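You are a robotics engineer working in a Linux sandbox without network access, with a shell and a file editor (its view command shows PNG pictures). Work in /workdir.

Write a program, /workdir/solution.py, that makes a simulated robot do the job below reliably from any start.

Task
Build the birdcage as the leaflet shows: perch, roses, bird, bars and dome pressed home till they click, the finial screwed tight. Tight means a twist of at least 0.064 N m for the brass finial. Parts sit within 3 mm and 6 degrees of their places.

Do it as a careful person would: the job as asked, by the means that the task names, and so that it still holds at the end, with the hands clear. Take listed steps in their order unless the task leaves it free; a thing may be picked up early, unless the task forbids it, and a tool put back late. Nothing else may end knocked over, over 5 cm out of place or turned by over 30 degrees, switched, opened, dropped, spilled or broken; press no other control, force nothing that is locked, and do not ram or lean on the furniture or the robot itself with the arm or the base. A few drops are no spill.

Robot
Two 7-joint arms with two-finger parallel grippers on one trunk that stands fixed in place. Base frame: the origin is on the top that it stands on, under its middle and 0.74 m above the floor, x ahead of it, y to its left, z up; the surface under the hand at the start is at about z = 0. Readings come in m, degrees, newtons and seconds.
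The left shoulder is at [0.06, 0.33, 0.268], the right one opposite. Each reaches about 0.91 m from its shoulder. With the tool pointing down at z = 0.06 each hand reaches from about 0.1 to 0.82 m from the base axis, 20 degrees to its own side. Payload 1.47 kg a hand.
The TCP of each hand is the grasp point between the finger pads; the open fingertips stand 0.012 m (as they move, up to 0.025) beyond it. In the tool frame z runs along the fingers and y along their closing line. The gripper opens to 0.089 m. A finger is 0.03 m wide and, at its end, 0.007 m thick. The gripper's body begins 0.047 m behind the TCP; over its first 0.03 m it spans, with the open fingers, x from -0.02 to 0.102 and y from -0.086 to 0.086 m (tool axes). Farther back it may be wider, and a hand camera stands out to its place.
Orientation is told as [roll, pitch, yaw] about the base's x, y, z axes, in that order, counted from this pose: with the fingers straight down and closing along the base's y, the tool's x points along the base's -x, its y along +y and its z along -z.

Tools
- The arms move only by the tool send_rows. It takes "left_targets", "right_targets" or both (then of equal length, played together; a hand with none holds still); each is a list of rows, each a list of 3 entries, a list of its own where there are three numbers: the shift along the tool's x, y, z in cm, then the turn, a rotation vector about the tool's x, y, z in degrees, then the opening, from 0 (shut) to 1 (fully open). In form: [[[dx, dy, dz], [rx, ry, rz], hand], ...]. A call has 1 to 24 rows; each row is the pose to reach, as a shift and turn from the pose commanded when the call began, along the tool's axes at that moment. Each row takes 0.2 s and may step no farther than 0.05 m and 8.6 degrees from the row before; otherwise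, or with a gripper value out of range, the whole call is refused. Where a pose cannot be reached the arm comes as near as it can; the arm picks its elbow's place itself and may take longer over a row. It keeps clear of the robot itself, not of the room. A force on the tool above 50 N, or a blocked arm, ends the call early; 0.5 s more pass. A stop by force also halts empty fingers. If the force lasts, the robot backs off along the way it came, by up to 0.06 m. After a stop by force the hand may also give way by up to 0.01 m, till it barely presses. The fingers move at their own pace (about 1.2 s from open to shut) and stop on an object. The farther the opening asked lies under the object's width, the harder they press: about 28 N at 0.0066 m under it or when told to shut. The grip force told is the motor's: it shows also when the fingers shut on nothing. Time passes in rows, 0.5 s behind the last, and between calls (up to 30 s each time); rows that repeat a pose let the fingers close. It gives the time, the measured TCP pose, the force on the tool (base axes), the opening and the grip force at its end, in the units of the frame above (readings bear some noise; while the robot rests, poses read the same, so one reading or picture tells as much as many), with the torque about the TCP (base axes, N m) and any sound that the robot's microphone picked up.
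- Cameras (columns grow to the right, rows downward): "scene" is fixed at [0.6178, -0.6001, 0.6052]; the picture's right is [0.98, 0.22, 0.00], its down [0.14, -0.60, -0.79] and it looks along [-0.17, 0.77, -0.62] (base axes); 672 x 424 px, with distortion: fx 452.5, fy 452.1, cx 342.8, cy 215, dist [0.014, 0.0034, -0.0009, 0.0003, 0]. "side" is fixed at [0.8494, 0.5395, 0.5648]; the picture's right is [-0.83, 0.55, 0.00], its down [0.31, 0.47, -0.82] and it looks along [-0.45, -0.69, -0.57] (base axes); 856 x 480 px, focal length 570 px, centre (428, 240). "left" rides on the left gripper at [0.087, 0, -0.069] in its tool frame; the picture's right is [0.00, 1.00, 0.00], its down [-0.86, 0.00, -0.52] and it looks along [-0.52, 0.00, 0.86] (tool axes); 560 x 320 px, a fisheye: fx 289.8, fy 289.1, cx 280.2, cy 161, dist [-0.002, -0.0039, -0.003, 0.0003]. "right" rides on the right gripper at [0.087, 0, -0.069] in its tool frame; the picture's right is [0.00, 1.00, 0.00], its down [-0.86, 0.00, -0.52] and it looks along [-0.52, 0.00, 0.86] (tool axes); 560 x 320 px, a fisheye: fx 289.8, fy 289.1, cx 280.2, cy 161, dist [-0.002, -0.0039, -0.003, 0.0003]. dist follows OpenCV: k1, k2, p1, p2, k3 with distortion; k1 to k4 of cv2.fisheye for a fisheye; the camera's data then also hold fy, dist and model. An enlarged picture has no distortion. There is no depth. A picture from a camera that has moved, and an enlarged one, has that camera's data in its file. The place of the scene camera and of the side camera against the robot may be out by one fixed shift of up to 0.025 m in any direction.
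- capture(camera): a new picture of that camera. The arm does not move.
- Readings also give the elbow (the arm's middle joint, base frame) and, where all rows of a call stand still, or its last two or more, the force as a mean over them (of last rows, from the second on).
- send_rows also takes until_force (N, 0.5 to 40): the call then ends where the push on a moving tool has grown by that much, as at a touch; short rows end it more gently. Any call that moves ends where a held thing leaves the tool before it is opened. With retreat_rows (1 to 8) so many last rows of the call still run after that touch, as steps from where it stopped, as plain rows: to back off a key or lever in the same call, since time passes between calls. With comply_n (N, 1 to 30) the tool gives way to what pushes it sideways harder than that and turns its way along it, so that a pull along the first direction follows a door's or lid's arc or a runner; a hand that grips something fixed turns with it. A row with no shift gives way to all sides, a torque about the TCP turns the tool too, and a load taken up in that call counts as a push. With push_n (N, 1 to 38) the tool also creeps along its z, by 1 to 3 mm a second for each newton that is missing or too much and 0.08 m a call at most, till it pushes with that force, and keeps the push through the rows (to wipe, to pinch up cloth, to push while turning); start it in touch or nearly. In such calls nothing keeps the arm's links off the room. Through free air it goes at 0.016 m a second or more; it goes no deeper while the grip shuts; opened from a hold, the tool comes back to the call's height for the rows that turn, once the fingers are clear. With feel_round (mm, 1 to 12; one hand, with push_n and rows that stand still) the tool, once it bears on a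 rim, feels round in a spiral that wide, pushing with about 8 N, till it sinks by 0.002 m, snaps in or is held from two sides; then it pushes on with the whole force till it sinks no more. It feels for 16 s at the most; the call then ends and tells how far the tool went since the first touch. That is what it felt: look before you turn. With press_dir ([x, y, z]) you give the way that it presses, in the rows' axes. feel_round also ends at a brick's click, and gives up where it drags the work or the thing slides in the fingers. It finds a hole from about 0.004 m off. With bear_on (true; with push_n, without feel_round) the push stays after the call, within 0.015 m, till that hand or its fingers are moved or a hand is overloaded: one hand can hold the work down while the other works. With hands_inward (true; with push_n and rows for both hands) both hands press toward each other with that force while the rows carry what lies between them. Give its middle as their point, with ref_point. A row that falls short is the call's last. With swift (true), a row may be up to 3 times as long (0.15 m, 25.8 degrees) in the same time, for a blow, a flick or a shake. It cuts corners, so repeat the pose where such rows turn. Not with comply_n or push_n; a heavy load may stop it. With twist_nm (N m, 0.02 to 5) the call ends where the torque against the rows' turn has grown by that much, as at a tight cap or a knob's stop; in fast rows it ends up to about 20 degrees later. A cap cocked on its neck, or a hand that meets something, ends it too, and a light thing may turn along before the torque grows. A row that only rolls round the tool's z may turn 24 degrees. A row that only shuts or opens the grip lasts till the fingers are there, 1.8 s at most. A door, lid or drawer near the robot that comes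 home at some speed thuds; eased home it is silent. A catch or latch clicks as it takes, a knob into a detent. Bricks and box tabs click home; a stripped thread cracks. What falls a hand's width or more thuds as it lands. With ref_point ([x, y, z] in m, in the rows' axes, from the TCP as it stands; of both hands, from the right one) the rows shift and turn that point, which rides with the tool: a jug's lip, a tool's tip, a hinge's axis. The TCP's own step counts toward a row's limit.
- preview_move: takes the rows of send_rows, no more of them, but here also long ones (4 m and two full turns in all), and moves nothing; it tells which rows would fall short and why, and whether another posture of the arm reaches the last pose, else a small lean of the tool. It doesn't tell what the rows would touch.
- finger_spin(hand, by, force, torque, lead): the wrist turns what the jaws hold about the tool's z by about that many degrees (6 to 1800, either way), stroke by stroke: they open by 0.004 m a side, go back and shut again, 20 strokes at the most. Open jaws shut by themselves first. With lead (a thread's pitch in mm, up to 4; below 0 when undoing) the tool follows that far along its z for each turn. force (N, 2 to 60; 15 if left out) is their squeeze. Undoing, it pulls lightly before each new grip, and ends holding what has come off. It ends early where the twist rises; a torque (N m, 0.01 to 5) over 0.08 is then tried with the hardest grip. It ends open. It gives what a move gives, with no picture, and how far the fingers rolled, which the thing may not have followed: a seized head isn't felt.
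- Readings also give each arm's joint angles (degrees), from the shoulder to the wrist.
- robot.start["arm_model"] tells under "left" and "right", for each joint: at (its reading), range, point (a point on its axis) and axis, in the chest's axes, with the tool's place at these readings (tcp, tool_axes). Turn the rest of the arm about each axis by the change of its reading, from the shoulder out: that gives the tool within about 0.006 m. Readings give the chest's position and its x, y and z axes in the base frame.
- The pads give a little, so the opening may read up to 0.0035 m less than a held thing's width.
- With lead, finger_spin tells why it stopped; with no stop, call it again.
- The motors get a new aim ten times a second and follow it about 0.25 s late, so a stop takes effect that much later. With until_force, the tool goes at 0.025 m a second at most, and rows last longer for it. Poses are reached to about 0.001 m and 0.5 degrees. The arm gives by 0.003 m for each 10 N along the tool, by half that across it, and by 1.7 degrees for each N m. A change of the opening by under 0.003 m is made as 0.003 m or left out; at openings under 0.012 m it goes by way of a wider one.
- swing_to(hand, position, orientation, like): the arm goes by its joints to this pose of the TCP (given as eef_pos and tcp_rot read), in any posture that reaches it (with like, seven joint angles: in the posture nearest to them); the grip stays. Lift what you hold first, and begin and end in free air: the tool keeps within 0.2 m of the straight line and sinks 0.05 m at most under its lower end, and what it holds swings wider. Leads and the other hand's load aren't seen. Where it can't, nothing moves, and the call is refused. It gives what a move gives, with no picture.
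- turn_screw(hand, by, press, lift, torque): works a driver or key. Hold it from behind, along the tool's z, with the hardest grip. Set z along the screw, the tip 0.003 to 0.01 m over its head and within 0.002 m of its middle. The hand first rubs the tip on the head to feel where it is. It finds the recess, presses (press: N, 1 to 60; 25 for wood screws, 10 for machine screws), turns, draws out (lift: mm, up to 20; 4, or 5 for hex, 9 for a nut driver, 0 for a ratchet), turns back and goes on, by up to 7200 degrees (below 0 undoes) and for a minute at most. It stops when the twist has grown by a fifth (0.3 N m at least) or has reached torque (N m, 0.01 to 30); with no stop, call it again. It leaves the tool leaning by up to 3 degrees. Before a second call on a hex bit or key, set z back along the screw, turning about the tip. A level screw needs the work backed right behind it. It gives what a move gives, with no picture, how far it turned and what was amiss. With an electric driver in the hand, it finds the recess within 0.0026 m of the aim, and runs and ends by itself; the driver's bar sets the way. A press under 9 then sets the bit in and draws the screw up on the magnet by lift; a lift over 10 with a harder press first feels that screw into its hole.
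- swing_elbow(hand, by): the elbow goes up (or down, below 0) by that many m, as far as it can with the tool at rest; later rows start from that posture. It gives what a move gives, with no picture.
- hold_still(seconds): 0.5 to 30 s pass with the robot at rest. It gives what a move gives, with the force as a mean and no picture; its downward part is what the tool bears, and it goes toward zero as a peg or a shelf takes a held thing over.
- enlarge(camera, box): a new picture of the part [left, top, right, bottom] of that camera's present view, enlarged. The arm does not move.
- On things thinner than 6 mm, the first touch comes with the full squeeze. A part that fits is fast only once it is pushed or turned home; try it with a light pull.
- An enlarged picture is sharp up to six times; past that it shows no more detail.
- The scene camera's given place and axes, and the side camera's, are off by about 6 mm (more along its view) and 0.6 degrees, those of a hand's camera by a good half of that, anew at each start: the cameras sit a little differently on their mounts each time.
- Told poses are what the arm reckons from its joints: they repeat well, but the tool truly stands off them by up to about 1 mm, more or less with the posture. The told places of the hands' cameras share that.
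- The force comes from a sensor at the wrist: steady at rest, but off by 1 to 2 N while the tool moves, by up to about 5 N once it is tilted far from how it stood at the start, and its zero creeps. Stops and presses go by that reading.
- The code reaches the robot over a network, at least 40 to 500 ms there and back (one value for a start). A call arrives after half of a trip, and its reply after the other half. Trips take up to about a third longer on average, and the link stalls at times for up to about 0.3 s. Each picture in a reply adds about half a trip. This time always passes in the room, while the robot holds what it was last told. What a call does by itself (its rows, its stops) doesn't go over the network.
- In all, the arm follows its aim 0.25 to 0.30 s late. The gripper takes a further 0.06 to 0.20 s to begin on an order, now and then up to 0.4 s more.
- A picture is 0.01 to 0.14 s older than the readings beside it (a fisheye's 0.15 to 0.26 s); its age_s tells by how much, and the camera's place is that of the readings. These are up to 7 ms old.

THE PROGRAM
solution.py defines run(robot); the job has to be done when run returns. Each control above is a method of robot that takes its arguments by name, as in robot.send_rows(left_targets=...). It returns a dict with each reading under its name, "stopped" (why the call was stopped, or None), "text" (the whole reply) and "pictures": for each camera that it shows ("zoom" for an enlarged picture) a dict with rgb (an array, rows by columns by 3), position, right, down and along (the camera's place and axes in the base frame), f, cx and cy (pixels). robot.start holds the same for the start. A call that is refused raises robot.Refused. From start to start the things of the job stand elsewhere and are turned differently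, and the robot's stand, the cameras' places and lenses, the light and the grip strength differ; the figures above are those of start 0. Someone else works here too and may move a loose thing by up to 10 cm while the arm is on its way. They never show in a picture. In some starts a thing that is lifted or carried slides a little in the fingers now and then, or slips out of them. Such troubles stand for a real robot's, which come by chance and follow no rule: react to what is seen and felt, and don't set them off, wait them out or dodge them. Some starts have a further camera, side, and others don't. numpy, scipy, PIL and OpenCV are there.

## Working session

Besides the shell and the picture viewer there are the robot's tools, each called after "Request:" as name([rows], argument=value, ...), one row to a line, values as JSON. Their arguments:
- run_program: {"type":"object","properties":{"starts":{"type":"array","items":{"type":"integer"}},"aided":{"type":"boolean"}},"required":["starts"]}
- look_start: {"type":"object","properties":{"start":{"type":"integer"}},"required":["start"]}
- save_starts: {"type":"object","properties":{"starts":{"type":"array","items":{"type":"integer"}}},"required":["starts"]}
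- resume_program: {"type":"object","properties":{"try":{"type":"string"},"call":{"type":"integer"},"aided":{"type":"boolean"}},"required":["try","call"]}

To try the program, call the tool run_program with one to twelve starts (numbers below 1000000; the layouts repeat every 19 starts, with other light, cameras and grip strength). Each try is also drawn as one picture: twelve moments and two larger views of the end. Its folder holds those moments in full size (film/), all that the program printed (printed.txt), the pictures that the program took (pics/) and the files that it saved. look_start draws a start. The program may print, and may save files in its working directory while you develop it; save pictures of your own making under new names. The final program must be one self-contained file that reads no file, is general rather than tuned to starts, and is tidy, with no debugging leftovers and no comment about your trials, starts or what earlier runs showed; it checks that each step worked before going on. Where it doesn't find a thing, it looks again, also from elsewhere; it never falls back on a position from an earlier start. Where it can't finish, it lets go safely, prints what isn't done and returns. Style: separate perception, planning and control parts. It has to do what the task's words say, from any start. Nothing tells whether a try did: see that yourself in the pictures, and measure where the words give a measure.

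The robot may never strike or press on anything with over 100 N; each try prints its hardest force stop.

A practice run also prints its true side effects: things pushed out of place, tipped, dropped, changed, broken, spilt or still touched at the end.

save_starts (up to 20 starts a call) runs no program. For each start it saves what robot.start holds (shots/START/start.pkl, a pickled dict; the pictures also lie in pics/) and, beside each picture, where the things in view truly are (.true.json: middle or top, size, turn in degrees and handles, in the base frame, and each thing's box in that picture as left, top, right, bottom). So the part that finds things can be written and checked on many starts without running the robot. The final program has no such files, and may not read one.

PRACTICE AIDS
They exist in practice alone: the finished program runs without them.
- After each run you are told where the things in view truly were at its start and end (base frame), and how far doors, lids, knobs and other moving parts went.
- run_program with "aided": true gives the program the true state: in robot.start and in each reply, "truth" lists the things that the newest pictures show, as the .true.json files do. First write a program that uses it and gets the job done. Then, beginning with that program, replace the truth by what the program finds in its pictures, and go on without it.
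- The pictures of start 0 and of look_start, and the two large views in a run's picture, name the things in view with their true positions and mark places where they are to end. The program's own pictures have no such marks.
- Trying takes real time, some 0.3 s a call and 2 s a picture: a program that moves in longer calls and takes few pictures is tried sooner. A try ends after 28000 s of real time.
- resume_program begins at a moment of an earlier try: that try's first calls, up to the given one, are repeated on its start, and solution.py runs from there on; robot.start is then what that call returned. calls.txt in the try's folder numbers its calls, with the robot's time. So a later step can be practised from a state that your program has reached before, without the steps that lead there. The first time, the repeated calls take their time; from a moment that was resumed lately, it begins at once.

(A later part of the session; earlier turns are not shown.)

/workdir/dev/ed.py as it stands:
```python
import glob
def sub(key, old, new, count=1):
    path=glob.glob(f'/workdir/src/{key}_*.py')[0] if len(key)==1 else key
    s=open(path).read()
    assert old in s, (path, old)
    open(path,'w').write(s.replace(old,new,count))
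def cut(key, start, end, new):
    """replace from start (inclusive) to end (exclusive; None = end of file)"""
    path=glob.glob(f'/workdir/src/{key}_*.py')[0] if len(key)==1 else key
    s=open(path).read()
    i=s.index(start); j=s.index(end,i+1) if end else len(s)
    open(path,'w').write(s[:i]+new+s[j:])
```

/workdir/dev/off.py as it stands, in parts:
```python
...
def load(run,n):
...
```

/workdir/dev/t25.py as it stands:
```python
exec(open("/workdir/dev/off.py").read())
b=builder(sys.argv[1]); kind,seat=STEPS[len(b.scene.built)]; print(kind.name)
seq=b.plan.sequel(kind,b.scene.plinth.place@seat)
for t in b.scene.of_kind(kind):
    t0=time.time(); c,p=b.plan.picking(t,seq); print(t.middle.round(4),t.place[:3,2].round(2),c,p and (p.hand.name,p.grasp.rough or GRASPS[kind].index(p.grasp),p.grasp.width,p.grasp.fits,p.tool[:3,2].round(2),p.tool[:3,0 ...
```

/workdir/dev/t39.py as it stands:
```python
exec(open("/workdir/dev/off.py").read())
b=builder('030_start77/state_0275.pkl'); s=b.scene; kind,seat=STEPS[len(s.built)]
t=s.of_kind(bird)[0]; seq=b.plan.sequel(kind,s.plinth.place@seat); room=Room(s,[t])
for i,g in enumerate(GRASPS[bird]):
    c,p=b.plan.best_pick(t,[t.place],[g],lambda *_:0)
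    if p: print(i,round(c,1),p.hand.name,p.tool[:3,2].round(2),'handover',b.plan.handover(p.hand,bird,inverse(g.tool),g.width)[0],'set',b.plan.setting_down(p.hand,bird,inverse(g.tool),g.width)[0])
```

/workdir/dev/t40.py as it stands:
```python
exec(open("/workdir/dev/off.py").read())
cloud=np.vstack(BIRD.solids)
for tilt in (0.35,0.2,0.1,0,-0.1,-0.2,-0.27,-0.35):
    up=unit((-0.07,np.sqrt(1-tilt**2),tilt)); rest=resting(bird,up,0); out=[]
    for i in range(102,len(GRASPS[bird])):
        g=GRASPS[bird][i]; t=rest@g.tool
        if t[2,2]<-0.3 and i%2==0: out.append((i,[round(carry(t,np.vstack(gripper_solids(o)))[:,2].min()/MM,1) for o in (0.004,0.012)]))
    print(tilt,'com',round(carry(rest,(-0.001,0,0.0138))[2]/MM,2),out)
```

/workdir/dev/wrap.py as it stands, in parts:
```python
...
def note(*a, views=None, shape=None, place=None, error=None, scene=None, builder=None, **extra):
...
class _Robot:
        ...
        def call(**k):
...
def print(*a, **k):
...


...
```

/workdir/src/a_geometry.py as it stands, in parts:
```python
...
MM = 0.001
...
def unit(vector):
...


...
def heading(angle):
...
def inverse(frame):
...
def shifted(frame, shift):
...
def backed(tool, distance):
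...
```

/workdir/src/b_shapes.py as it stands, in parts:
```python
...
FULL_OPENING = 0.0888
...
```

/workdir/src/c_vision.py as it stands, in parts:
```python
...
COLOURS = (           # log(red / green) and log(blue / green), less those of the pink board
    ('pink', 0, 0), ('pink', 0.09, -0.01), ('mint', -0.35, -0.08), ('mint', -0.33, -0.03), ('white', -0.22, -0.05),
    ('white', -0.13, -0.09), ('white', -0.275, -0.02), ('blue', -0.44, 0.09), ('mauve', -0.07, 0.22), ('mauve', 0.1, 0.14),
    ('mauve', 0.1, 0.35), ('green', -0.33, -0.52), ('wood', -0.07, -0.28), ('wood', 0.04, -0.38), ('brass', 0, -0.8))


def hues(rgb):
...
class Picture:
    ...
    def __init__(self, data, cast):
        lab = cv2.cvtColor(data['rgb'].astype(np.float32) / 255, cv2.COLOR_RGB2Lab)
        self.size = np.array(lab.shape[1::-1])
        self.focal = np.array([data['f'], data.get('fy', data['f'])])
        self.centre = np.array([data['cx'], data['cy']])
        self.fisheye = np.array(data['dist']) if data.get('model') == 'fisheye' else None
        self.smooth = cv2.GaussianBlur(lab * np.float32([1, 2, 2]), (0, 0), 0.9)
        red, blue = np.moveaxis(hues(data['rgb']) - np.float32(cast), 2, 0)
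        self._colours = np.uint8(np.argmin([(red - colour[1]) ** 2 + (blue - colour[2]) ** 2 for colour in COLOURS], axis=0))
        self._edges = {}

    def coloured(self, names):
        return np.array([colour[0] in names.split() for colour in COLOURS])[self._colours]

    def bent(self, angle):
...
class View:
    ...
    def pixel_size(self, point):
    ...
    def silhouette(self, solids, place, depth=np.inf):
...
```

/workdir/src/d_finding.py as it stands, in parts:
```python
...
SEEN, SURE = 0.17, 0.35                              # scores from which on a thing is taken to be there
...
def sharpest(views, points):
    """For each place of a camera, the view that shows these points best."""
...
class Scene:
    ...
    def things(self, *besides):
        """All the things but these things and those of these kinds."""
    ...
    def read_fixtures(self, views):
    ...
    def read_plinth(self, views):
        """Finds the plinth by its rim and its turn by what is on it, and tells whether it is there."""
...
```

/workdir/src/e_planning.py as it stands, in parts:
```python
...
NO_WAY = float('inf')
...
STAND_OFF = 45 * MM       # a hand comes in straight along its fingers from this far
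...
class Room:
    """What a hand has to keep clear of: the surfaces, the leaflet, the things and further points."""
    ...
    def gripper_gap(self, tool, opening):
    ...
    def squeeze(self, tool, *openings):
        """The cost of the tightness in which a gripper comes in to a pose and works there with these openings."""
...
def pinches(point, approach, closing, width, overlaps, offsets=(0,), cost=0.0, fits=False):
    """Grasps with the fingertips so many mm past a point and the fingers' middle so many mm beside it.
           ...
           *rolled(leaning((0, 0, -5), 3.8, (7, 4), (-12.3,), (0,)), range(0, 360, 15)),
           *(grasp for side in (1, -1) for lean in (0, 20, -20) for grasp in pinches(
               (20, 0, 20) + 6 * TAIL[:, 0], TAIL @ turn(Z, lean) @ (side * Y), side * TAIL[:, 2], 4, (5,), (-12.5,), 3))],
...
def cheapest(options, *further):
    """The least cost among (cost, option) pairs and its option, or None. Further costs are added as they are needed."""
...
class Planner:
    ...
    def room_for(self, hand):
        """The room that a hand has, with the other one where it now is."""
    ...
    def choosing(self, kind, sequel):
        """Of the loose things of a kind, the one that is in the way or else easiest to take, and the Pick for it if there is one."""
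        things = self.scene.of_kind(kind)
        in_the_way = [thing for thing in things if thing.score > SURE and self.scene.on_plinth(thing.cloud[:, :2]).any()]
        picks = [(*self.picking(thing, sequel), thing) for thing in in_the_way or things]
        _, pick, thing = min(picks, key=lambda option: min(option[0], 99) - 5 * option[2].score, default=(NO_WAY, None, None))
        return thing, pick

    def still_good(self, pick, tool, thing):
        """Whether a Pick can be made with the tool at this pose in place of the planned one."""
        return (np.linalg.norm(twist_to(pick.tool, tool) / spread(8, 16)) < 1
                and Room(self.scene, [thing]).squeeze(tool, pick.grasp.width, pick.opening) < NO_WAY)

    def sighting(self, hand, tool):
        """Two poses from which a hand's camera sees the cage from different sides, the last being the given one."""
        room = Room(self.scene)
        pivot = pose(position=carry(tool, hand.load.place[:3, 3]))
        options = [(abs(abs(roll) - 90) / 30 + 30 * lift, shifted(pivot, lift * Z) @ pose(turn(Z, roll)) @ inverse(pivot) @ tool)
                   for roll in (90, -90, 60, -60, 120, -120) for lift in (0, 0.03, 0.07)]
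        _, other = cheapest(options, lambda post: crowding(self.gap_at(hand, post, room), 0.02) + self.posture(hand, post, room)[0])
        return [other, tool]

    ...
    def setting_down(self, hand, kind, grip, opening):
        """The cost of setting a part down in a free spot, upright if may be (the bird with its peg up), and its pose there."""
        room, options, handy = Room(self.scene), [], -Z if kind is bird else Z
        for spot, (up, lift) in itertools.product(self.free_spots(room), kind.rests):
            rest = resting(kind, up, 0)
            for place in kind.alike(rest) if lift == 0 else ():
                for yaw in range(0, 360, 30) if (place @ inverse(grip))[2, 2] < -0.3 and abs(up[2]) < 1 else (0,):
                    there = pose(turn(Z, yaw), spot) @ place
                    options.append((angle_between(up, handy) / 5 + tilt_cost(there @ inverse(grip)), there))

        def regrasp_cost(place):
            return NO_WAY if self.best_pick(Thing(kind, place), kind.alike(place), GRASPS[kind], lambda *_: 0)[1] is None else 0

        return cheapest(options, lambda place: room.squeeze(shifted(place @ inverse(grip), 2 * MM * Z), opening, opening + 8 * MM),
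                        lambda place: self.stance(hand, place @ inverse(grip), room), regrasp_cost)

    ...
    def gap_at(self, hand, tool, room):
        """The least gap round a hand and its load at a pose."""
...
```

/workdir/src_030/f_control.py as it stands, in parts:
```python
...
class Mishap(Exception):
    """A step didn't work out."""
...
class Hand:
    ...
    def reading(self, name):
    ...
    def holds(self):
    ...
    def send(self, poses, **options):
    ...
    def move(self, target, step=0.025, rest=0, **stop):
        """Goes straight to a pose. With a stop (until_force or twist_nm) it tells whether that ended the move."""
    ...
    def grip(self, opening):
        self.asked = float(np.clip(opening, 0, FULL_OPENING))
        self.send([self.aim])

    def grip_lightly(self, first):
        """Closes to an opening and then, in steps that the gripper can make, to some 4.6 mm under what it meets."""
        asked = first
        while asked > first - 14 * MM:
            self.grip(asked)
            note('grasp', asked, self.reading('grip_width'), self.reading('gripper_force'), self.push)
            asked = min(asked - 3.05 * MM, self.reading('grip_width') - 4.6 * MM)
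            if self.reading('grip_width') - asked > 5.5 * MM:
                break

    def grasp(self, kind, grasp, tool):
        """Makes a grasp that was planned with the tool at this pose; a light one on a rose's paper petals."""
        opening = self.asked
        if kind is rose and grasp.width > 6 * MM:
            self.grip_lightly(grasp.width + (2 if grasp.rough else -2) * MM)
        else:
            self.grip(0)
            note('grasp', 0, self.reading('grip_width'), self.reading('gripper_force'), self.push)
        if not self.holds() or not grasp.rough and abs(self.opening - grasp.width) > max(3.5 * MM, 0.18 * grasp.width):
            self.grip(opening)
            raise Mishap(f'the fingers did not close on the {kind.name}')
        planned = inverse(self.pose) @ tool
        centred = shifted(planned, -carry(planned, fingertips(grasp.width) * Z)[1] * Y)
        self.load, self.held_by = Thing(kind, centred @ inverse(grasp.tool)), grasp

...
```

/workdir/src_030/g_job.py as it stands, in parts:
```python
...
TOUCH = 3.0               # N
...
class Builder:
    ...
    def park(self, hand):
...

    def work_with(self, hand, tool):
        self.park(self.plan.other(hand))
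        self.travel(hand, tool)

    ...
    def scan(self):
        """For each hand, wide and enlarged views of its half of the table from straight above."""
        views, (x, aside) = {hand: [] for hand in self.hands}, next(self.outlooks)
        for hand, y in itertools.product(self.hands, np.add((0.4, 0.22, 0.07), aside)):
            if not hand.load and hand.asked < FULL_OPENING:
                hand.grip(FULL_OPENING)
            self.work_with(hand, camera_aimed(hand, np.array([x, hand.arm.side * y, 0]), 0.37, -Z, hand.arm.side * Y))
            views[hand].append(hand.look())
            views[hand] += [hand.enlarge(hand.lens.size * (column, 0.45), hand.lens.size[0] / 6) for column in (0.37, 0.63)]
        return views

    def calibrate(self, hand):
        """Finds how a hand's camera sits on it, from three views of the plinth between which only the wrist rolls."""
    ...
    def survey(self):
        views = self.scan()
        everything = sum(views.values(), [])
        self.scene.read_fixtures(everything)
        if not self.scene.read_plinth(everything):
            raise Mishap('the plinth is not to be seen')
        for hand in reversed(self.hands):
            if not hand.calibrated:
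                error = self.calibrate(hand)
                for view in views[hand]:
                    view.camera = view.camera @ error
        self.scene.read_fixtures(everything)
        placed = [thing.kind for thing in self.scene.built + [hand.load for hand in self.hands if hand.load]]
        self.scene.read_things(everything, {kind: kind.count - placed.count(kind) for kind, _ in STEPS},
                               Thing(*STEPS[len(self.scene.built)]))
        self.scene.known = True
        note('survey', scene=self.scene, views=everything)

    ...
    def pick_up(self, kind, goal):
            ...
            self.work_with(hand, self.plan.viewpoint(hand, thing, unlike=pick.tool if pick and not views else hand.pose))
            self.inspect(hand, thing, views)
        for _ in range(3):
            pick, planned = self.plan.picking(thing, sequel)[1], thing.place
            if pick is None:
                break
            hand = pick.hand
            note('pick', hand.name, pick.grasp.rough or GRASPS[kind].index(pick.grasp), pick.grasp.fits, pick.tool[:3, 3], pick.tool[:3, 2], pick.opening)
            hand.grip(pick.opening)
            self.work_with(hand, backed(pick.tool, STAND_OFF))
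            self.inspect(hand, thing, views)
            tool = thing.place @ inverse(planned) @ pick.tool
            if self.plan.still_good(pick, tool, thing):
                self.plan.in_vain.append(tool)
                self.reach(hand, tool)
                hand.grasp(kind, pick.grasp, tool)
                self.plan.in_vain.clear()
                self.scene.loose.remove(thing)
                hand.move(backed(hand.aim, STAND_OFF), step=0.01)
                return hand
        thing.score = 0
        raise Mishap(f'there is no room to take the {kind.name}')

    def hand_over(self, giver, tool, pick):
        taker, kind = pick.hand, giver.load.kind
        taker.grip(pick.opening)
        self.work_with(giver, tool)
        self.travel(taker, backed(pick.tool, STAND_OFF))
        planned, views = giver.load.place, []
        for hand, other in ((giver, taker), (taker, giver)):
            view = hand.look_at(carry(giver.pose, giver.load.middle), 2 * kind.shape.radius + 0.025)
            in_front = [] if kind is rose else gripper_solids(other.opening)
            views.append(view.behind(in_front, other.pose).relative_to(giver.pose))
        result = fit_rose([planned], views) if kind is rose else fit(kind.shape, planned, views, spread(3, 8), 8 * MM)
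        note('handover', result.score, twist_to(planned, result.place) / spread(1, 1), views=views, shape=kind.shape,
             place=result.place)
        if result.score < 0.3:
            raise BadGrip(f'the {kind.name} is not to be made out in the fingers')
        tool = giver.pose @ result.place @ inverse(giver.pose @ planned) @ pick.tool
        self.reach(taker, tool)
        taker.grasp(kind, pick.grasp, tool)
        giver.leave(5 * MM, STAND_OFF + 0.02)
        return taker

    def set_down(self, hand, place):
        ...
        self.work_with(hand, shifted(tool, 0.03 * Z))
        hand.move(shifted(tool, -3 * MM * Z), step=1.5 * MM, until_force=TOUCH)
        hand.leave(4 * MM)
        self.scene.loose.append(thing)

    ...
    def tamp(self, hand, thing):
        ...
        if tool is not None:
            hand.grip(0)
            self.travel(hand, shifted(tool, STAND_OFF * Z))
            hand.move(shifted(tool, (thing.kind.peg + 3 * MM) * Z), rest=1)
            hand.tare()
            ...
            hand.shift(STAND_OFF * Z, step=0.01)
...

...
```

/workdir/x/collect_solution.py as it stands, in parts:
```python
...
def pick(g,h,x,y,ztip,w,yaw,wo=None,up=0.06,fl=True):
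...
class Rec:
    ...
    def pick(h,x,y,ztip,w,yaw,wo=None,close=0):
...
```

```bash
cd /workdir; PYTHONPATH=dev python3 - <<'E'
from ed import *
sub('e','for lean in (0, 20, -20) for grasp in pinches(','for lean in (0, 20, -20, 35, -35) for grasp in pinches(')
E
python3 dev/t40.py | sed 's/np.float64//g'; python3 dev/t39.py; python3 dev/t25.py 030_start77/state_0225.pkl
```

```text
0.35 com 11.47 [(112, [(5.0), (3.3)]), (114, [(4.4), (2.8)]), (116, [(-0.3), (-1.9)]), (118, [(1.9), (1.9)]), (120, [(-6.4), (-8.1)])]
0.2 com 11.41 [(112, [(4.7), (3.5)]), (114, [(3.9), (2.7)]), (116, [(-3.2), (-4.4)]), (118, [(3.7), (2.6)]), (120, [(-9.3), (-10.4)])]
0.1 com 11.51 [(112, [(4.4), (3.6)]), (114, [(3.8), (2.9)]), (116, [(-4.9), (-5.7)]), (118, [(3.5), (2.8)]), (120, [(-10.8), (-11.6)])]
0 com 11.67 [(112, [(2.9), (2.4)]), (114, [(3.7), (3.3)]), (116, [(-6.4), (-6.8)]), (118, [(3.4), (3.0)]), (120, [(-12.1), (-12.5)])]
-0.1 com 11.76 [(112, [(0.4), (-0.1)]), (114, [(2.9), (2.4)]), (116, [(-8.6), (-9.1)]), (118, [(2.5), (2.0)]), (120, [(-14.0), (-14.4)])]
-0.2 com 11.9 [(112, [(-2.5), (-3.4)]), (114, [(1.6), (0.7)]), (116, [(-11.2), (-12.0)]), (118, [(1.1), (0.3)]), (120, [(-16.3), (-17.1)])]
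-0.27 com 11.95 [(112, [(-4.6), (-5.7)]), (114, [(0.6), (-0.5)]), (116, [(-13.0), (-14.0)]), (118, [(0.1), (-1.0)]), (120, [(-17.8), (-18.8)])]
-0.35 com 11.94 [(112, [(-7.0), (-8.4)]), (114, [(-0.5), (-1.9)]), (116, [(-15.0), (-16.3)]), (118, [(-1.1), (-2.4)]), (120, [(-19.5), (-20.7)])]
102 16.2 left [-0.26  0.29 -0.92] handover inf set 22.77387616744363
103 16.2 left [-0.26  0.29 -0.92] handover inf set 22.787176036189067
104 15.9 left [-0.22 -0.05 -0.97] handover inf set inf
105 15.8 left [-0.22 -0.05 -0.97] handover inf set inf
106 17.5 left [-0.27  0.6  -0.76] handover inf set 23.45150063044723
107 17.6 left [-0.27  0.6  -0.76] handover inf set 23.61243495170283
108 16.3 left [-0.17 -0.3  -0.94] handover inf set inf
109 16.2 left [-0.17 -0.3  -0.94] handover inf set inf
111 19.2 left [-0.26  0.78 -0.57] handover inf set 24.71441677450358
bird
[ 0.6083 -0.0761  0.0107] [-0.92 -0.11  0.39] 59.748546244843695 ('left', 105, 0.004, False, array([-0.18, -0.22, -0.96]), array([-0.65,  0.75, -0.05]), 0.016, 0.03) 1.4421746730804443
```

```bash
cd /workdir; PYTHONPATH=dev python3 - <<'E'
from ed import *
sub('e','for lean in (0, 20, -20, 35, -35) for grasp in pinches(','for lean in (0, 20, -20) for grasp in pinches(')
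sub('e','shifted(place @ inverse(grip), 2 * MM * Z), opening','shifted(place @ inverse(grip), 4 * MM * Z), opening')
sub('g','''        hand.move(shifted(tool, -3 * MM * Z), step=1.5 * MM, until_force=TOUCH)
''','''        hand.move(shifted(tool, -3 * MM * Z), step=1.5 * MM, until_force=TOUCH)
        hand.move(shifted(hand.pose, MM * Z))
''')
# margins
sub('e','''                and Room(self.scene, [thing]).squeeze(tool, pick.grasp.width, pick.opening) < NO_WAY)''',
'''                and Room(self.scene, [thing]).squeeze(shifted(tool, 1.5 * MM * Z), pick.grasp.width, pick.opening) < NO_WAY)''')
sub('e','''key=lambda option: min(option[0], 99) - 5 * option[2].score, default=(NO_WAY, None, None))''',
'''default=(NO_WAY, None, None),
                             key=lambda option: min(option[0], 99) - 5 * option[2].score + 50 * (option[2].score < SURE))''')
sub('e','''    def sighting(self''','''    def withdrawal(self, hand):
        """The pose to which a hand draws back with what it has just grasped: along its fingers, or else out sideways."""
        room = Room(self.scene)
        ways = [-STAND_OFF * hand.aim[:3, 2]] + [length * (heading(yaw) + 0.2 * Z) for length in (0.04, 0.09) for yaw in range(0, 360, 10)]

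        def rubbing(way):
            path = [*np.linspace(8 * MM * unit(way), way, 12), *(way + np.outer(np.linspace(0.01, 0.12, 8), Z))]
            gaps = np.array([self.gap_at(hand, shifted(hand.aim, shift), room) for shift in path])
            return np.sum(np.maximum(1 - gaps / (3 * MM), 0))

        return shifted(hand.aim, cheapest([(min(index, 1), way) for index, way in enumerate(ways)], rubbing)[1])

    def sighting(self''')
sub('g','''                hand.move(backed(hand.aim, STAND_OFF), step=0.01)
                return hand''','''                hand.move(self.plan.withdrawal(hand), step=0.01)
                return hand''')
sub('g','''    def work_with(self, hand, tool):''','''    def set_fingers(self, hand, opening):
        """Moves the empty fingers, at the hand's resting place if they could touch something where they are."""
        room = self.plan.room_for(hand)
        if min(room.gripper_gap(hand.pose, round(width, 3)) for width in np.linspace(hand.opening, opening, 6)) < 0.01:
            self.park(hand)
        hand.grip(opening)

    def work_with(self, hand, tool):''')
sub('g','''                hand.grip(FULL_OPENING)
            self.work_with''','''                self.set_fingers(hand, FULL_OPENING)
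            self.work_with''')
sub('g','''        hand.grip(FULL_OPENING)
        for _ in range(1 if''','''        self.set_fingers(hand, FULL_OPENING)
        for _ in range(1 if''')
sub('g','            hand.grip(pick.opening)\n','            self.set_fingers(hand, pick.opening)\n')
sub('g','        taker.grip(pick.opening)\n','        self.set_fingers(taker, pick.opening)\n')
sub('g','            hand.grip(0)\n            self.travel','            self.set_fingers(hand, 0)\n            self.travel')
sub('g','''        self.scene.read_fixtures(everything)
        if not self.scene.read_plinth(everything):
            raise Mishap('the plinth is not to be seen')
        for hand in reversed(self.hands):
            if not hand.calibrated:
                error = self.calibrate(hand)
                for view in views[hand]:
                    view.camera = view.camera @ error
        self.scene.read_fixtures(everything)
''','''        if not self.scene.read_plinth(everything):
            raise Mishap('the plinth is not to be seen')
        for hand in reversed(self.hands):
            if not hand.calibrated:
                error = self.calibrate(hand)
                for view in views[hand]:
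                    view.camera = view.camera @ error
                self.scene.read_fixtures(everything)
''')
sub('g','''        everything = sum(views.values(), [])
''','''        everything = sum(views.values(), [])
        if self.scene.plinth is None:
            self.scene.read_fixtures(everything)
''')
E
python3 dev/t39.py; python3 dev/t25.py 030_start77/state_0225.pkl; ./B 030_start65 0 3000 | grep -n -B6 -A6 'left the tool\|did not close' | head -80
```

```text
102 16.2 left [-0.26  0.29 -0.92] handover inf set 22.77387616744363
103 16.2 left [-0.26  0.29 -0.92] handover inf set 22.787176036189067
104 15.9 left [-0.22 -0.05 -0.97] handover inf set 22.93134521483144
105 15.8 left [-0.22 -0.05 -0.97] handover inf set 22.76188848418576
106 17.5 left [-0.27  0.6  -0.76] handover inf set 14.55328833583482
107 17.6 left [-0.27  0.6  -0.76] handover inf set 14.705108407979486
bird
[ 0.6083 -0.0761  0.0107] [-0.92 -0.11  0.39] 59.748546244843695 ('left', 105, 0.004, False, array([-0.18, -0.22, -0.96]), array([-0.65,  0.75, -0.05]), 0.016, 0.03) 1.3275761604309082
2-60 inspect perch True 0.7111 [ 0.4845 -0.0271 0.0204] [ 0.8374 0.5376 -0.0988] [004]
3-60 pick right 16 False [ 0.4717 -0.0294 0.0426] [ 0.0449 -0.2476 -0.9678] 0.026
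4-64 inspect perch True 0.7111 [ 0.4849 -0.0269 0.0198] [ 0.8352 0.545 -0.0742] [005]
5-64 pick right 14 False [ 0.4667 -0.0329 0.0421] [ 0.0665 -0.234 -0.97 ] 0.026
6-68 inspect perch True 0.7111 [ 0.4848 -0.0273 0.0197] [ 0.8351 0.5457 -0.0696] [006]
7-72 grasp 0 0 22.4 [-0.1 0. 0.1]
8:73 PRINT The fingers did not close on the perch.
9-79 inspect perch False 0.7111 [ 0.4848 -0.0273 0.0197] [ 0.8351 0.5457 -0.0696] [007]
10-79 PRINT The perch is not where it was seen.
11-111 survey [008]
12-116 inspect perch True 0.7669 [0.4673 0.0671 0.0217] [ 0.3545 -0.9223 -0.1537] [009]
13-116 pick left 4 False [0.462 0.0833 0.0435] [-0.099 0.1264 -0.987 ] 0.03
14-120 inspect perch True 0.7669 [0.4678 0.0671 0.0197] [ 0.3229 -0.944 -0.0682] [010]
--
31-236 tamped True [ 0.0309 -0.1491 0.3888]
32-242 inspect rose True 0.8133 [0.2975 0.1863 0.027 ] [0. 0. 1.] [019]
33-246 inspect rose True 0.8133 [0.2993 0.1863 0.0219] [0. 0. 1.] [020]
34-246 pick right 26 True [0.3031 0.1863 0.0453] [ 0.2756 -0. -0.9613] 0.0437
35-252 inspect rose True 0.8133 [0.2987 0.1863 0.0229] [0. 0. 1.] [021]
36-256 grasp 0.0297 0.034 0.1 [0.6 0.3 0.3]
37:257 send_rows stopped in row 1 (right hand): the held thing left the tool; the commanded pose is now the measu
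38-257 PRINT The rose slipped out of the fingers.
39-292 survey [022]
40-296 inspect rose True 0.5128 [ 0.3751 -0.3858 0.0111] [ 0. 0. -1.] [023]
41-299 inspect rose True 0.5128 [ 0.3753 -0.3851 0.0105] [ 0. 0. -1.] [024]
42-299 pick right 34 False [ 0.3753 -0.3851 0.0381] [ 0. 0. -1.] 0.0158
43-303 inspect rose True 0.5128 [ 0.3754 -0.3848 0.01 ] [ 0. 0. -1.] [025]
--
152-1156 inspect bar True 0.4997 [ 0.5651 -0.058 0.0181] [-0.9642 0.2643 -0.0231] [085]
153-1156 pick right 3 False [ 0.5666 -0.0581 0.0393] [ 0.0187 -0.0189 -0.9996] 0.018
154-1160 inspect bar True 0.4997 [ 0.5639 -0.057 0.0245] [-0.9691 0.1772 0.1714] [086]
155-1160 pick right 3 False [ 0.5694 -0.0578 0.045 ] [-0.1702 0.0219 -0.9852] 0.018
156-1164 inspect bar True 0.4997 [ 0.5662 -0.0574 0.0254] [-0.9657 0.1763 0.1907] [087]
157-1168 grasp 0 0 22.4 [-0.7 -0.8 0. ]
158:1169 PRINT The fingers did not close on the bar.
159-1203 survey [088]
160-1207 inspect bar True 0.3269 [ 0.5639 -0.0612 0.0249] [-0.9683 0.1706 0.1823] [089]
161-1207 pick right 5 False [ 0.5813 -0.0641 0.0432] [-0.1811 0.023 -0.9832] 0.018
162-1211 inspect bar False 0.3269 [ 0.5639 -0.0612 0.0249] [-0.9683 0.1706 0.1823] [090]
163-1211 PRINT The bar is not where it was seen.
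164-1212 PRINT Not fitted: bar, bar, ring, dome, finial.
```

```bash
cd /workdir; grep -h ' grasp 0.0' runs/029*/log.txt runs/030*/log.txt | awk '{print $1,$5,$6,$7}' | tr '\n' ';' | cut -c1-2500; echo; grep -h '^ 25[4-9]\|^ 26[0-2]' runs/030_start65/log.txt | cut -c1-330; sed -n 254,260p runs/030_start65/calls.txt
```

```text
94 0 0.0177 28.1;108 0 0.0135 27.9;164 0 0.018 28;176 0 0.0132 27.6;229 0.0297 0.0297 0.1;230 0.0251 0.0252 0.7;231 0.0206 0.0243 11.8;249 0.0297 0.03 0;250 0.0254 0.0285 8.2;318 0.0297 0.0312 4.4;319 0.0266 0.0312 12.6;448 0.0297 0.0297 0.1;449 0.0251 0.0285 9.2;518 0.032 0.0324 0.1;519 0.0278 0.0315 9.6;539 0.032 0.0315 0.1;540 0.0269 0.0312 12.1;68 0 0.0181 27.8;80 0 0.0137 27.8;134 0.0297 0.0296 0.1;135 0.025 0.0292 10.9;185 0.0297 0.0315 5.3;186 0.02665 0.0315 12;239 0.0297 0.0309 2.7;240 0.0263 0.0304 9.4;285 0.0297 0.0309 2.3;286 0.0263 0.0304 8.8;330 0 0.004 25.6;342 0 0.0221 28;395 0 0.004 25.8;413 0 0.0221 27.6;68 0 0.0172 27.3;80 0 0.0133 27.9;67 0 0.0172 28.1;79 0 0.0132 28;135 0 0.0176 28;148 0 0.0132 27.9;202 0.0297 0.0296 1.1;203 0.025 0.0292 13;255 0.0297 0.0296 0;256 0.025 0.0284 11.9;68 0 0.0132 27.9;122 0.0297 0.0319 5.3;123 0.02665 0.0319 15.5;180 0.0297 0.03 1.8;181 0.0254 0.026 0;182 0.0214 0.0244 11;233 0.025 0.0241 1.8;234 0.0195 0.0221 10;283 0.025 0.0252 0.1;284 0.0206 0.0224 3.9;285 0.01755 0.0204 10.5;338 0.025 0.0252 0.9;339 0.0206 0.0221 2.7;340 0.0175 0.0204 11.7;390 0.025 0.0252 1.4;391 0.0206 0.0235 11.3;443 0.024 0.0241 0;444 0.0195 0.0216 9.2;445 0.01645 0.0213 15.5;496 0 0.0039 25.6;68 0 0.018 28.1;123 0 0.014 27.7;170 0 0.0176 28.2;183 0 0.013 27.7;239 0.0297 0.0299 1.1;240 0.0253 0.0295 11.4;300 0.0297 0.031 3.9;301 0.0264 0.0302 8.5;384 0 0.004 25.7;480 0 0.004 25.5;72 0 0.0176 28;84 0 0.0137 27.5;142 0.0297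 0.03 0.1;143 0.0254 0.0296 13.6;195 0.0297 0.0304 12.8;196 0.0258 0.0304 13.4;70 0 0.0512 27.4;123 0 0.0172 28.3;135 0 0.0132 27.3;191 0 0.0181 28;203 0 0.0132 27.8;256 0.0297 0.03 0.1;257 0.0254 0.0295 10.3;317 0.0297 0.0316 3.6;318 0.02665 0.0312 11.4;446 0 0.0041 25.1;68 0 0.0081 27.7;80 0 0.0127 27.5;135 0.0297 0.0317 4.9;136 0.02665 0.0317 15;198 0.0297 0.0299 0;199 0.0253 0.0289 13.2;259 0 0.0039 25;271 0 0.0221 27.3;322 0 0.0117 28.1;384 0 0.0117 27.7;434 0 0.0117 27.4;489 0 0.012 28.2;540 0 0.0117 27.8;596 0 0.0117 27.5;646 0 0.0117 27.8;702 0 0.012 28.2;753 0 0.0117 28.1;802 0 0.006 27.1;815 0 0.0117 27.9;905 0 0.0096 27.6;958 0 0.0057 26.8;975 0 0.0057 26.8;987 0 0.0117 27.6;1224 0 0 22.6;68 0 0.0081 28.1;80 0 0.0137 27.9;135 0.0297 0.0297 0.4;136 0.0251 0.0291 13.1;196 0.0297 0.0311 3.6;197 0.0265 0.0308 14.2;241 0 0.0039 25.1;290 0 0.0039 25.4;302 0 0.0221 27.6;352 0 0.0115 27.6;403 0 0.012 27.6;459 0 0.012 27.9;511 0 0.012 27.9;563 0 0.0115 28;631 0 0.012 28;683 0 0.0115 28.1;734 0 0.012 27.9;835 0 0.

 256  491.8    80 grasp 0.0297 0.034 0.1 [0.6 0.3 0.3]
 257  492.8    80     send_rows stopped in row 1 (right hand): the held thing left the tool; the commanded pose is now the measured one [] 
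 257  492.8    80 PRINT The rose slipped out of the fingers.
 258  495.8    80 step 2
 258  495.8    80 route right [0.2881 0.1857 0.1859] [ 0.42  -0.419  0.3  ] [ 0.42  -0.419  0.3  ] [ 37. -29. -40. 125. -19.  79. -56.]
 260  501.5    81 route left [0.42  0.421 0.3  ] [0.3765 0.4756 0.2604] [0.3765 0.4756 0.2604] [  40.  -35.  -68.  125.   -3.   82. -109.]
254 487.7 s send_rows
255 489.6 s send_rows
256 491.8 s send_rows
257 492.8 s send_rows
258 495.8 s send_rows
259 497.8 s send_rows
260 501.5 s swing_to
```

```bash
cd /workdir; PYTHONPATH=dev python3 - <<'E'
from ed import *
sub('f','''        self.asked = float(np.clip(opening, 0, FULL_OPENING))
        self.send([self.aim])
''','''        """Sets the opening, and waits for fingers that have not yet got there or met something."""
        self.asked = float(np.clip(opening, 0, FULL_OPENING))
        self.send([self.aim])
        if self.opening < self.asked - 2 * MM or self.holds() and self.reading('gripper_force') < 2:
            note('grip waits', self.asked, self.reading('grip_width'), self.reading('gripper_force'))
            self.link.call('hold_still', seconds=0.7)
''')
cut('f','    def grip_lightly','    def grasp','''    def grip_lightly(self, first):
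        """Closes to an opening and then, in steps that the gripper can make, till it presses with some 10 N."""
        asked = first
        while asked > first - 14 * MM:
            self.grip(asked)
            note('grasp', asked, self.reading('grip_width'), self.reading('gripper_force'), self.push)
            if self.reading('gripper_force') > 6.5:
                break
            asked = min(asked - 3.05 * MM, self.reading('grip_width') - 4.6 * MM)

''')
E
(python3 dev/t24.py runs/027_* > /tmp/a.txt 2>&1 &  python3 dev/t24.py runs/028_* runs/029_* > /tmp/b.txt 2>&1; wait); cat /tmp/a.txt /tmp/b.txt | cut -c1-220
```

```text
Traceback (most recent call last):
  File "/workdir/dev/t24.py", line 17, in <module>
    d=load(run,first_survey(run)); s=d['b'].scene; views=d['views']; t0=time.time()
               ~~~~~~~~~~~~^^^^^
  File "/workdir/dev/t24.py", line 13, in first_survey
    def first_survey(run): return int(re.search(r'survey \[(\d+)\]',open(f'/workdir/runs/{run}/log.txt').read()).group(1))
                                      ^^^^^^^^^^^^^^^^^^^^^^^^^^^^^^^^^^^^^^^^^^^^^^^^^^^^^^^^^^^^^^^^^^^^^^^^^^^^^^^^
AttributeError: 'NoneType' object has no attribute 'group'
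028_start38 6s 15 stands 12 bar:0.53 bird:0.62 dome:0.81 finial:0.57 perch:0.58 ring:0.61 rose:0.74 []
028_start39 5s 15 stands 12 bar:0.55 bird:0.7 dome:0.71 finial:0.62 perch:0.76 ring:0.58 rose:0.71 []
028_start41 10s 15 stands 12 bar:0.44 bird:0.26 dome:0.72 finial:0.61 perch:0.63 rose:0.79 ['MISS ring [ 0.475 -0.205  0.024] 9.000']
028_start44 5s 15 stands 11 bar:0.6 bird:0.46 dome:0.76 finial:0.54 perch:0.78 ring:0.58 rose:0.7 []
028_start46 5s 15 stands 12 bar:0.52 bird:0.54 dome:0.72 finial:0.69 perch:0.76 ring:0.57 rose:0.73 []
028_start47 5s 15 stands 12 bar:0.63 bird:0.6 dome:0.75 finial:0.59 perch:0.75 ring:0.59 rose:0.77 []
028_start49 5s 15 stands 12 bar:0.57 bird:0.6 dome:0.74 finial:0.59 perch:0.67 ring:0.58 rose:0.67 []
028_start51 5s 15 stands 12 bar:0.6 bird:0.62 dome:0.82 finial:0.59 perch:0.79 ring:0.55 rose:0.77 []
029_start52 5s 15 stands 12 bar:0.46 bird:0.53 dome:0.75 finial:0.57 perch:0.67 ring:0.61 rose:0.76 []
029_start53 4s 15 stands 11 bar:0.72 bird:0.61 dome:0.72 finial:0.61 perch:0.79 ring:0.59 rose:0.76 []
029_start54 5s 15 stands 12 bar:0.51 bird:0.56 dome:0.74 finial:0.51 perch:0.53 ring:0.43 rose:0.83 []
029_start55 5s 15 stands 11 bar:0.62 bird:0.64 dome:0.75 finial:0.44 perch:0.74 ring:0.62 rose:0.65 []
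029_start56 5s 15 stands 12 bar:0.59 bird:0.61 dome:0.79 finial:0.56 perch:0.82 ring:0.6 rose:0.76 []
029_start58 5s 15 stands 12 bar:0.55 bird:0.72 dome:0.81 finial:0.72 perch:0.79 ring:0.57 rose:0.69 []
029_start63 5s 15 stands 11 bar:0.59 bird:0.58 dome:0.76 finial:0.57 perch:0.69 ring:0.59 rose:0.73 []
029_start68 5s 15 stands 12 bar:0.61 bird:0.62 dome:0.71 finial:0.38 perch:0.69 ring:0.58 rose:0.78 []
```

```bash
cd /workdir; cat > dev/t41.py <<'E'
exec(open("/workdir/dev/off.py").read())
import re
for run in sys.argv[1:]:
    run=os.path.basename(run); m=re.search(r'survey \[(\d+)\]',open(f'/workdir/runs/{run}/log.txt').read())
    if not m: continue
    d=load(run,int(m.group(1))); s=d['b'].scene; out=[]
    for kind in (plinth,ring,bird,dome):
        t=next((t for t in s.things() if t.kind is kind),None)
        if t is None: continue
        vs=sorted(sharpest(d['views'],t.cloud),key=lambda v:v.pixel_size(t.middle))[:2]; hs=[]
        for v in vs:
            m=cv2.erode(v.silhouette(kind.shape.solids,t.place),np.ones((5,5)))>v.hidden
            hs.append(np.median((hues(v.picture.rgb)-v.picture.cast)[m],axis=0).round(2))
        out.append(f'{kind.name} '+' '.join(f'{h[0]:.2f},{h[1]:.2f}' for h in hs))
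    print(run,' | '.join(out))
E
python3 dev/t41.py runs/027_* runs/028_* runs/029_* runs/030_*
```

```text
027_start20 plinth -0.35,-0.03 -0.33,-0.03 | ring -0.33,-0.04 -0.31,-0.09 | bird -0.48,0.09 -0.48,0.09 | dome -0.25,-0.01 -0.23,-0.05
027_start30 plinth -0.34,-0.03 -0.34,-0.04 | ring -0.33,-0.04 -0.32,-0.10 | bird -0.46,0.09 nan,nan | dome -0.24,-0.03 -0.22,-0.06
027_start32 plinth -0.38,-0.04 -0.36,-0.04 | ring -0.35,-0.04 -0.32,-0.09 | bird -0.49,0.10 -0.47,0.09 | dome -0.26,-0.02 -0.23,-0.06
027_start33 plinth -0.35,-0.03 -0.33,-0.02 | ring -0.33,-0.04 -0.33,-0.10 | bird -0.45,0.08 -0.46,0.09 | dome -0.26,-0.02 -0.24,-0.06
027_start34 plinth -0.34,-0.03 -0.34,-0.03 | ring -0.33,-0.04 -0.30,-0.10 | bird -0.46,0.09 nan,nan | dome -0.25,-0.03 -0.21,-0.06
028_start38 plinth -0.36,-0.05 -0.34,-0.03 | ring -0.32,-0.05 -0.34,-0.04 | bird -0.47,0.09 -0.46,0.09 | dome -0.24,-0.04 -0.23,-0.02
028_start39 plinth -0.36,-0.04 -0.34,-0.03 | ring -0.34,-0.04 -0.31,-0.09 | bird -0.49,0.09 -0.48,0.09 | dome -0.25,-0.02 -0.22,-0.05
028_start41 plinth -0.35,-0.03 -0.29,0.02 | ring -0.26,0.03 -0.32,-0.10 | bird -0.47,0.08 -0.44,0.04 | dome -0.26,-0.02 -0.24,-0.06
028_start44 plinth -0.36,-0.04 -0.35,-0.03 | ring -0.34,-0.05 -0.31,-0.09 | bird -0.46,0.09 -0.47,0.09 | dome -0.25,-0.03 -0.23,-0.04
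028_start46 plinth -0.33,-0.02 -0.35,-0.03 | ring -0.33,-0.04 -0.30,-0.09 | bird -0.46,0.09 -0.45,0.09 | dome -0.24,-0.01 -0.23,-0.03
028_start47 plinth -0.34,-0.03 -0.29,0.03 | ring -0.32,-0.03 -0.33,-0.10 | bird -0.46,0.09 -0.46,0.09 | dome -0.25,-0.02 -0.24,-0.04
028_start49 plinth -0.36,-0.03 -0.37,-0.04 | ring -0.35,-0.04 -0.32,-0.10 | bird -0.47,0.09 nan,nan | dome -0.25,-0.03 -0.22,-0.06
028_start51 plinth -0.33,-0.02 -0.35,-0.03 | ring -0.34,-0.04 -0.32,-0.10 | bird -0.46,0.08 -0.46,0.09 | dome -0.26,-0.03 -0.22,-0.06
029_start52 plinth -0.36,-0.04 -0.35,-0.04 | ring -0.34,-0.05 -0.29,-0.10 | bird -0.46,0.08 -0.47,0.09 | dome -0.24,-0.03 -0.21,-0.06
029_start53 plinth -0.33,-0.02 -0.32,-0.01 | ring -0.32,-0.03 -0.33,-0.09 | bird -0.45,0.09 nan,nan | dome -0.25,-0.02 -0.24,-0.05
029_start54 plinth -0.34,-0.05 -0.36,-0.03 | ring -0.32,-0.06 -0.32,-0.03 | bird -0.46,0.10 -0.44,0.09 | dome -0.24,-0.02 -0.23,-0.05
029_start55 plinth -0.36,-0.03 -0.37,-0.04 | ring -0.35,-0.04 -0.34,-0.09 | bird -0.48,0.09 -0.48,0.09 | dome -0.27,-0.02 -0.25,-0.04
029_start56 plinth -0.34,-0.04 -0.32,-0.03 | ring -0.33,-0.04 -0.32,-0.10 | bird -0.44,0.08 -0.45,0.09 | dome -0.26,-0.03 -0.23,-0.06
029_start58 plinth -0.35,-0.03 -0.34,-0.03 | ring -0.34,-0.04 -0.31,-0.09 | bird -0.49,0.09 -0.48,0.09 | dome -0.25,-0.01 -0.22,-0.05
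029_start63 plinth -0.36,-0.03 -0.37,-0.04 | ring -0.35,-0.04 -0.31,-0.10 | bird -0.47,0.09 -0.48,0.09 | dome -0.25,-0.02 -0.23,-0.04
029_start68 plinth -0.33,-0.03 -0.33,-0.03 | ring -0.33,-0.04 -0.33,-0.10 | bird -0.45,0.09 nan,nan | dome -0.25,-0.02 -0.23,-0.06
030_start57 plinth -0.34,-0.02 -0.35,-0.02 | ring -0.32,-0.02 -0.30,-0.12 | bird -0.46,0.08 -0.46,0.09 | dome -0.25,-0.03 -0.23,-0.06
030_start59 plinth -0.34,-0.03 -0.36,-0.04 | ring -0.34,-0.04 -0.31,-0.09 | bird -0.46,0.08 -0.47,0.09 | dome -0.25,-0.03 -0.22,-0.06
030_start60 plinth -0.34,-0.03 -0.36,-0.04 | ring -0.34,-0.04 -0.30,-0.10 | bird -0.47,0.08 -0.47,0.08 | dome -0.24,-0.03 -0.21,-0.06
030_start62 plinth -0.36,-0.04 -0.37,-0.04 | ring -0.35,-0.04 -0.33,-0.10 | bird -0.48,0.08 -0.48,0.10 | dome -0.26,-0.02 -0.25,-0.04
030_start65 plinth -0.37,-0.04 -0.38,-0.04 | ring -0.35,-0.04 -0.33,-0.10 | bird -0.49,0.10 -0.48,0.09 | dome -0.25,-0.03 -0.25,-0.03
030_start66 plinth -0.37,-0.04 -0.36,-0.03 | ring -0.35,-0.04 -0.32,-0.09 | bird -0.48,0.10 -0.48,0.09 | dome -0.25,-0.03 -0.24,-0.04
030_start77 plinth -0.35,-0.03 -0.36,-0.03 | ring -0.34,-0.04 -0.31,-0.10 | bird -0.49,0.09 -0.48,0.10 | dome -0.25,-0.01 -0.23,-0.04
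030_start82 plinth -0.37,-0.03 -0.37,-0.04 | ring -0.35,-0.04 -0.31,-0.11 | bird -0.48,0.09 -0.49,0.10 | dome -0.26,-0.03 -0.23,-0.05
numpy/_core/fromnumeric.py:3860: RuntimeWarning: Mean of empty slice.
  return _methods._mean(a, axis=axis, dtype=dtype,
numpy/_core/_methods.py:136: RuntimeWarning: invalid value encountered in divide
  ret = um.true_divide(
```

```bash
cd /workdir; cat > dev/t42.py <<'E'
exec(open("/workdir/dev/off.py").read())
for run in ('028_start41','028_start47','028_start39'):
    d=load(run,3); print(run,[h.cast.round(2) for h in d['b'].hands])
    print('   ',' '.join(f'{v.picture.cast[0]:.2f},{v.picture.cast[1]:.2f}' for v in d['views']))
    if run[-2:]=='41':
        ims=[cv2.resize(v.picture.rgb[:,:,::-1],(220,220)) for v in d['views']]
        cv2.imwrite('/workdir/v/a.png',np.vstack([np.hstack(ims[i:i+6]) for i in range(0,18,6)]))
E
python3 dev/t42.py
```

```text
028_start41 [array([ 0.28, -0.02], dtype=float32), array([ 0.29, -0.02], dtype=float32)]
    0.28,-0.02 0.27,-0.02 0.27,-0.01 0.30,-0.02 0.29,-0.02 0.29,-0.01 0.31,-0.03 0.29,-0.03 0.30,-0.02 0.29,-0.02 0.25,-0.02 0.27,-0.03 0.30,-0.02 0.20,-0.02 0.26,-0.03 0.31,-0.02 0.29,-0.02 0.22,-0.02
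028_start47 [array([ 0.26, -0.01], dtype=float32), array([ 0.29, -0.05], dtype=float32)]
    0.26,-0.01 0.24,-0.01 0.24,-0.01 0.27,-0.02 0.26,-0.02 0.26,-0.01 0.28,-0.03 0.26,-0.02 0.27,-0.02 0.29,-0.05 0.29,-0.05 0.30,-0.05 0.30,-0.05 0.29,-0.05 0.29,-0.05 0.31,-0.05 0.29,-0.04 0.29,-0.04
028_start39 [array([0.24, 0.  ], dtype=float32), array([ 0.28, -0.01], dtype=float32)]
    0.24,0.00 0.24,0.00 0.24,0.01 0.26,-0.00 0.26,-0.00 0.26,0.00 0.27,-0.01 0.27,-0.01 0.27,-0.00 0.28,-0.01 0.28,-0.01 0.29,-0.02 0.28,-0.01 0.28,-0.01 0.28,-0.01 0.28,-0.01 0.28,-0.00 0.28,-0.01
```

View /workdir/v/a.png

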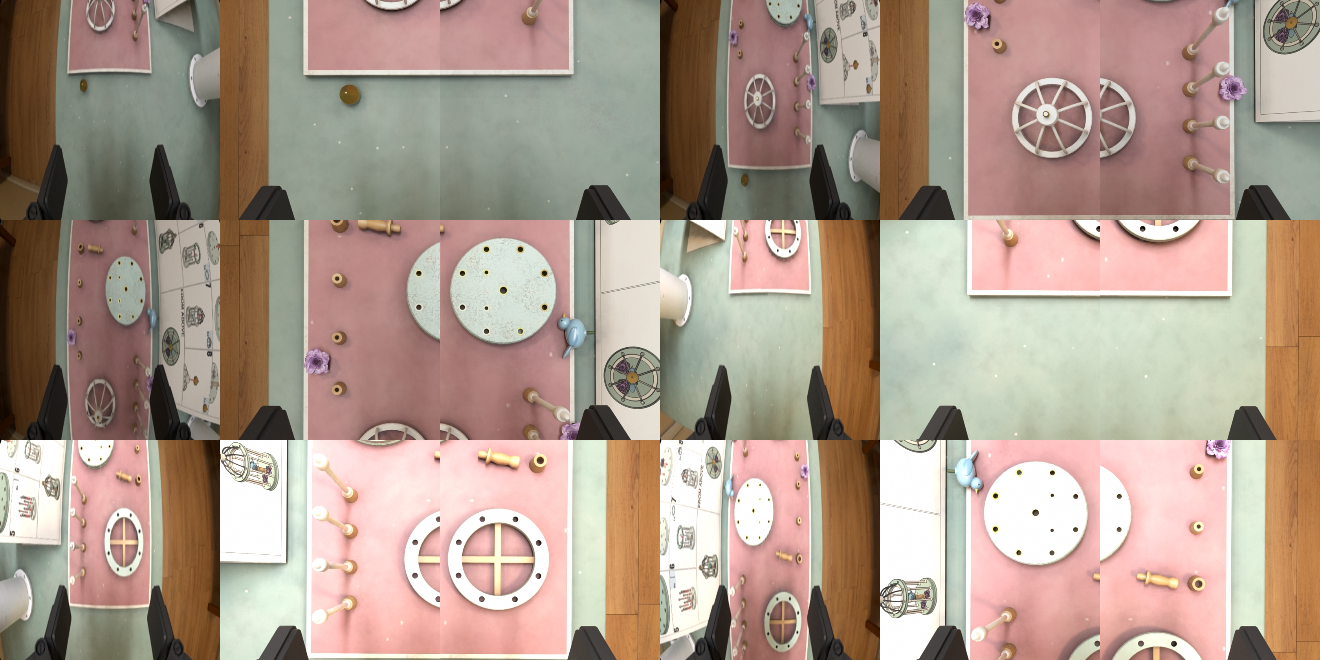

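```bash
cd /workdir; PYTHONPATH=dev python3 - <<'E'
from ed import *
sub('c',"('brass', 0, -0.8))\n","('brass', 0, -0.8))\nPALE = 'white', 'mint'     # what an overexposed pixel may be\n")
sub('c','''        self._edges = {}

''','''        self._overexposed = (data['rgb'][..., 1] > 248) & (self._colours != [colour[0] for colour in COLOURS].index('blue'))
        self._edges = {}

''')
sub('c','''for colour in COLOURS])[self._colours]
''','''for colour in COLOURS])[self._colours] | self._overexposed & (names in PALE)
''')
sub('dev/t24.py',"    d=load(run,first","    if 'survey [' not in open(f'/workdir/runs/{run}/log.txt').read(): continue\n    d=load(run,first")
E
(python3 dev/t24.py runs/027_* runs/030_* > /tmp/a.txt 2>&1 &  python3 dev/t24.py runs/028_* runs/029_* > /tmp/b.txt 2>&1; wait); cat /tmp/a.txt /tmp/b.txt | cut -c1-220
```

```text
027_start20 8s 15 stands 12 bar:0.55 bird:0.53 dome:0.72 finial:0.73 perch:0.5 ring:0.57 rose:0.71 []
027_start30 7s 15 stands 12 bar:0.5 bird:0.61 dome:0.69 finial:0.54 perch:0.76 ring:0.59 rose:0.74 []
027_start32 9s 15 stands 12 bar:0.61 bird:0.53 dome:0.83 finial:0.6 perch:0.76 ring:0.61 rose:0.82 []
027_start33 7s 15 stands 12 bar:0.64 bird:0.59 dome:0.69 finial:0.62 perch:0.6 ring:0.6 rose:0.81 ['MISS rose [0.562 0.131 0.022] 0.063']
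027_start34 8s 15 stands 11 bar:0.53 bird:0.55 dome:0.7 finial:0.55 perch:0.74 ring:0.57 rose:0.68 []
030_start57 7s 15 stands 12 bar:0.59 bird:0.61 dome:0.74 finial:0.61 perch:0.76 ring:0.58 rose:0.54 []
030_start59 7s 15 stands 11 bar:0.58 bird:0.59 dome:0.74 finial:0.56 perch:0.79 ring:0.57 rose:0.79 []
030_start60 6s 15 stands 12 bar:0.55 bird:0.42 dome:0.74 finial:0.54 perch:0.74 ring:0.56 rose:0.79 []
030_start62 8s 15 stands 12 bar:0.71 bird:0.64 dome:0.72 finial:0.66 perch:0.72 ring:0.63 rose:0.7 []
030_start65 6s 15 stands 12 bar:0.53 bird:0.44 dome:0.77 finial:0.73 perch:0.66 ring:0.64 rose:0.78 []
030_start66 8s 15 stands 12 bar:0.56 bird:0.64 dome:0.77 finial:0.58 perch:0.75 ring:0.61 rose:0.66 []
030_start77 7s 15 stands 12 bar:0.55 bird:0.68 dome:0.81 finial:0.74 perch:0.71 ring:0.56 rose:0.75 []
030_start82 8s 15 stands 11 bar:0.42 bird:0.62 dome:0.76 finial:0.55 perch:0.76 ring:0.62 rose:0.6 []
028_start38 8s 15 stands 12 bar:0.53 bird:0.62 dome:0.81 finial:0.57 perch:0.58 ring:0.61 rose:0.74 []
028_start39 7s 15 stands 12 bar:0.55 bird:0.7 dome:0.71 finial:0.62 perch:0.76 ring:0.58 rose:0.71 []
028_start41 13s 15 stands 12 bar:0.44 bird:0.26 dome:0.72 finial:0.61 perch:0.63 ring:0.71 rose:0.79 []
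028_start44 7s 15 stands 11 bar:0.6 bird:0.46 dome:0.76 finial:0.54 perch:0.78 ring:0.58 rose:0.7 []
028_start46 7s 15 stands 12 bar:0.52 bird:0.54 dome:0.72 finial:0.69 perch:0.76 ring:0.57 rose:0.73 []
028_start47 6s 15 stands 12 bar:0.63 bird:0.6 dome:0.75 finial:0.59 perch:0.75 ring:0.59 rose:0.77 []
028_start49 6s 15 stands 12 bar:0.57 bird:0.6 dome:0.74 finial:0.59 perch:0.67 ring:0.58 rose:0.67 []
028_start51 6s 15 stands 12 bar:0.6 bird:0.62 dome:0.82 finial:0.59 perch:0.79 ring:0.55 rose:0.77 []
029_start52 8s 15 stands 12 bar:0.46 bird:0.53 dome:0.75 finial:0.57 perch:0.67 ring:0.61 rose:0.76 []
029_start53 5s 15 stands 11 bar:0.72 bird:0.61 dome:0.72 finial:0.61 perch:0.79 ring:0.59 rose:0.76 []
029_start54 7s 15 stands 12 bar:0.51 bird:0.56 dome:0.74 finial:0.51 perch:0.53 ring:0.47 rose:0.83 []
029_start55 7s 15 stands 11 bar:0.63 bird:0.64 dome:0.75 finial:0.44 perch:0.74 ring:0.62 rose:0.65 []
029_start56 8s 15 stands 12 bar:0.59 bird:0.61 dome:0.79 finial:0.56 perch:0.82 ring:0.6 rose:0.76 []
029_start58 5s 15 stands 12 bar:0.55 bird:0.72 dome:0.81 finial:0.72 perch:0.79 ring:0.57 rose:0.69 []
029_start63 5s 15 stands 11 bar:0.59 bird:0.58 dome:0.76 finial:0.57 perch:0.69 ring:0.59 rose:0.73 []
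029_start68 5s 15 stands 12 bar:0.61 bird:0.62 dome:0.71 finial:0.38 perch:0.69 ring:0.58 rose:0.78 []
```

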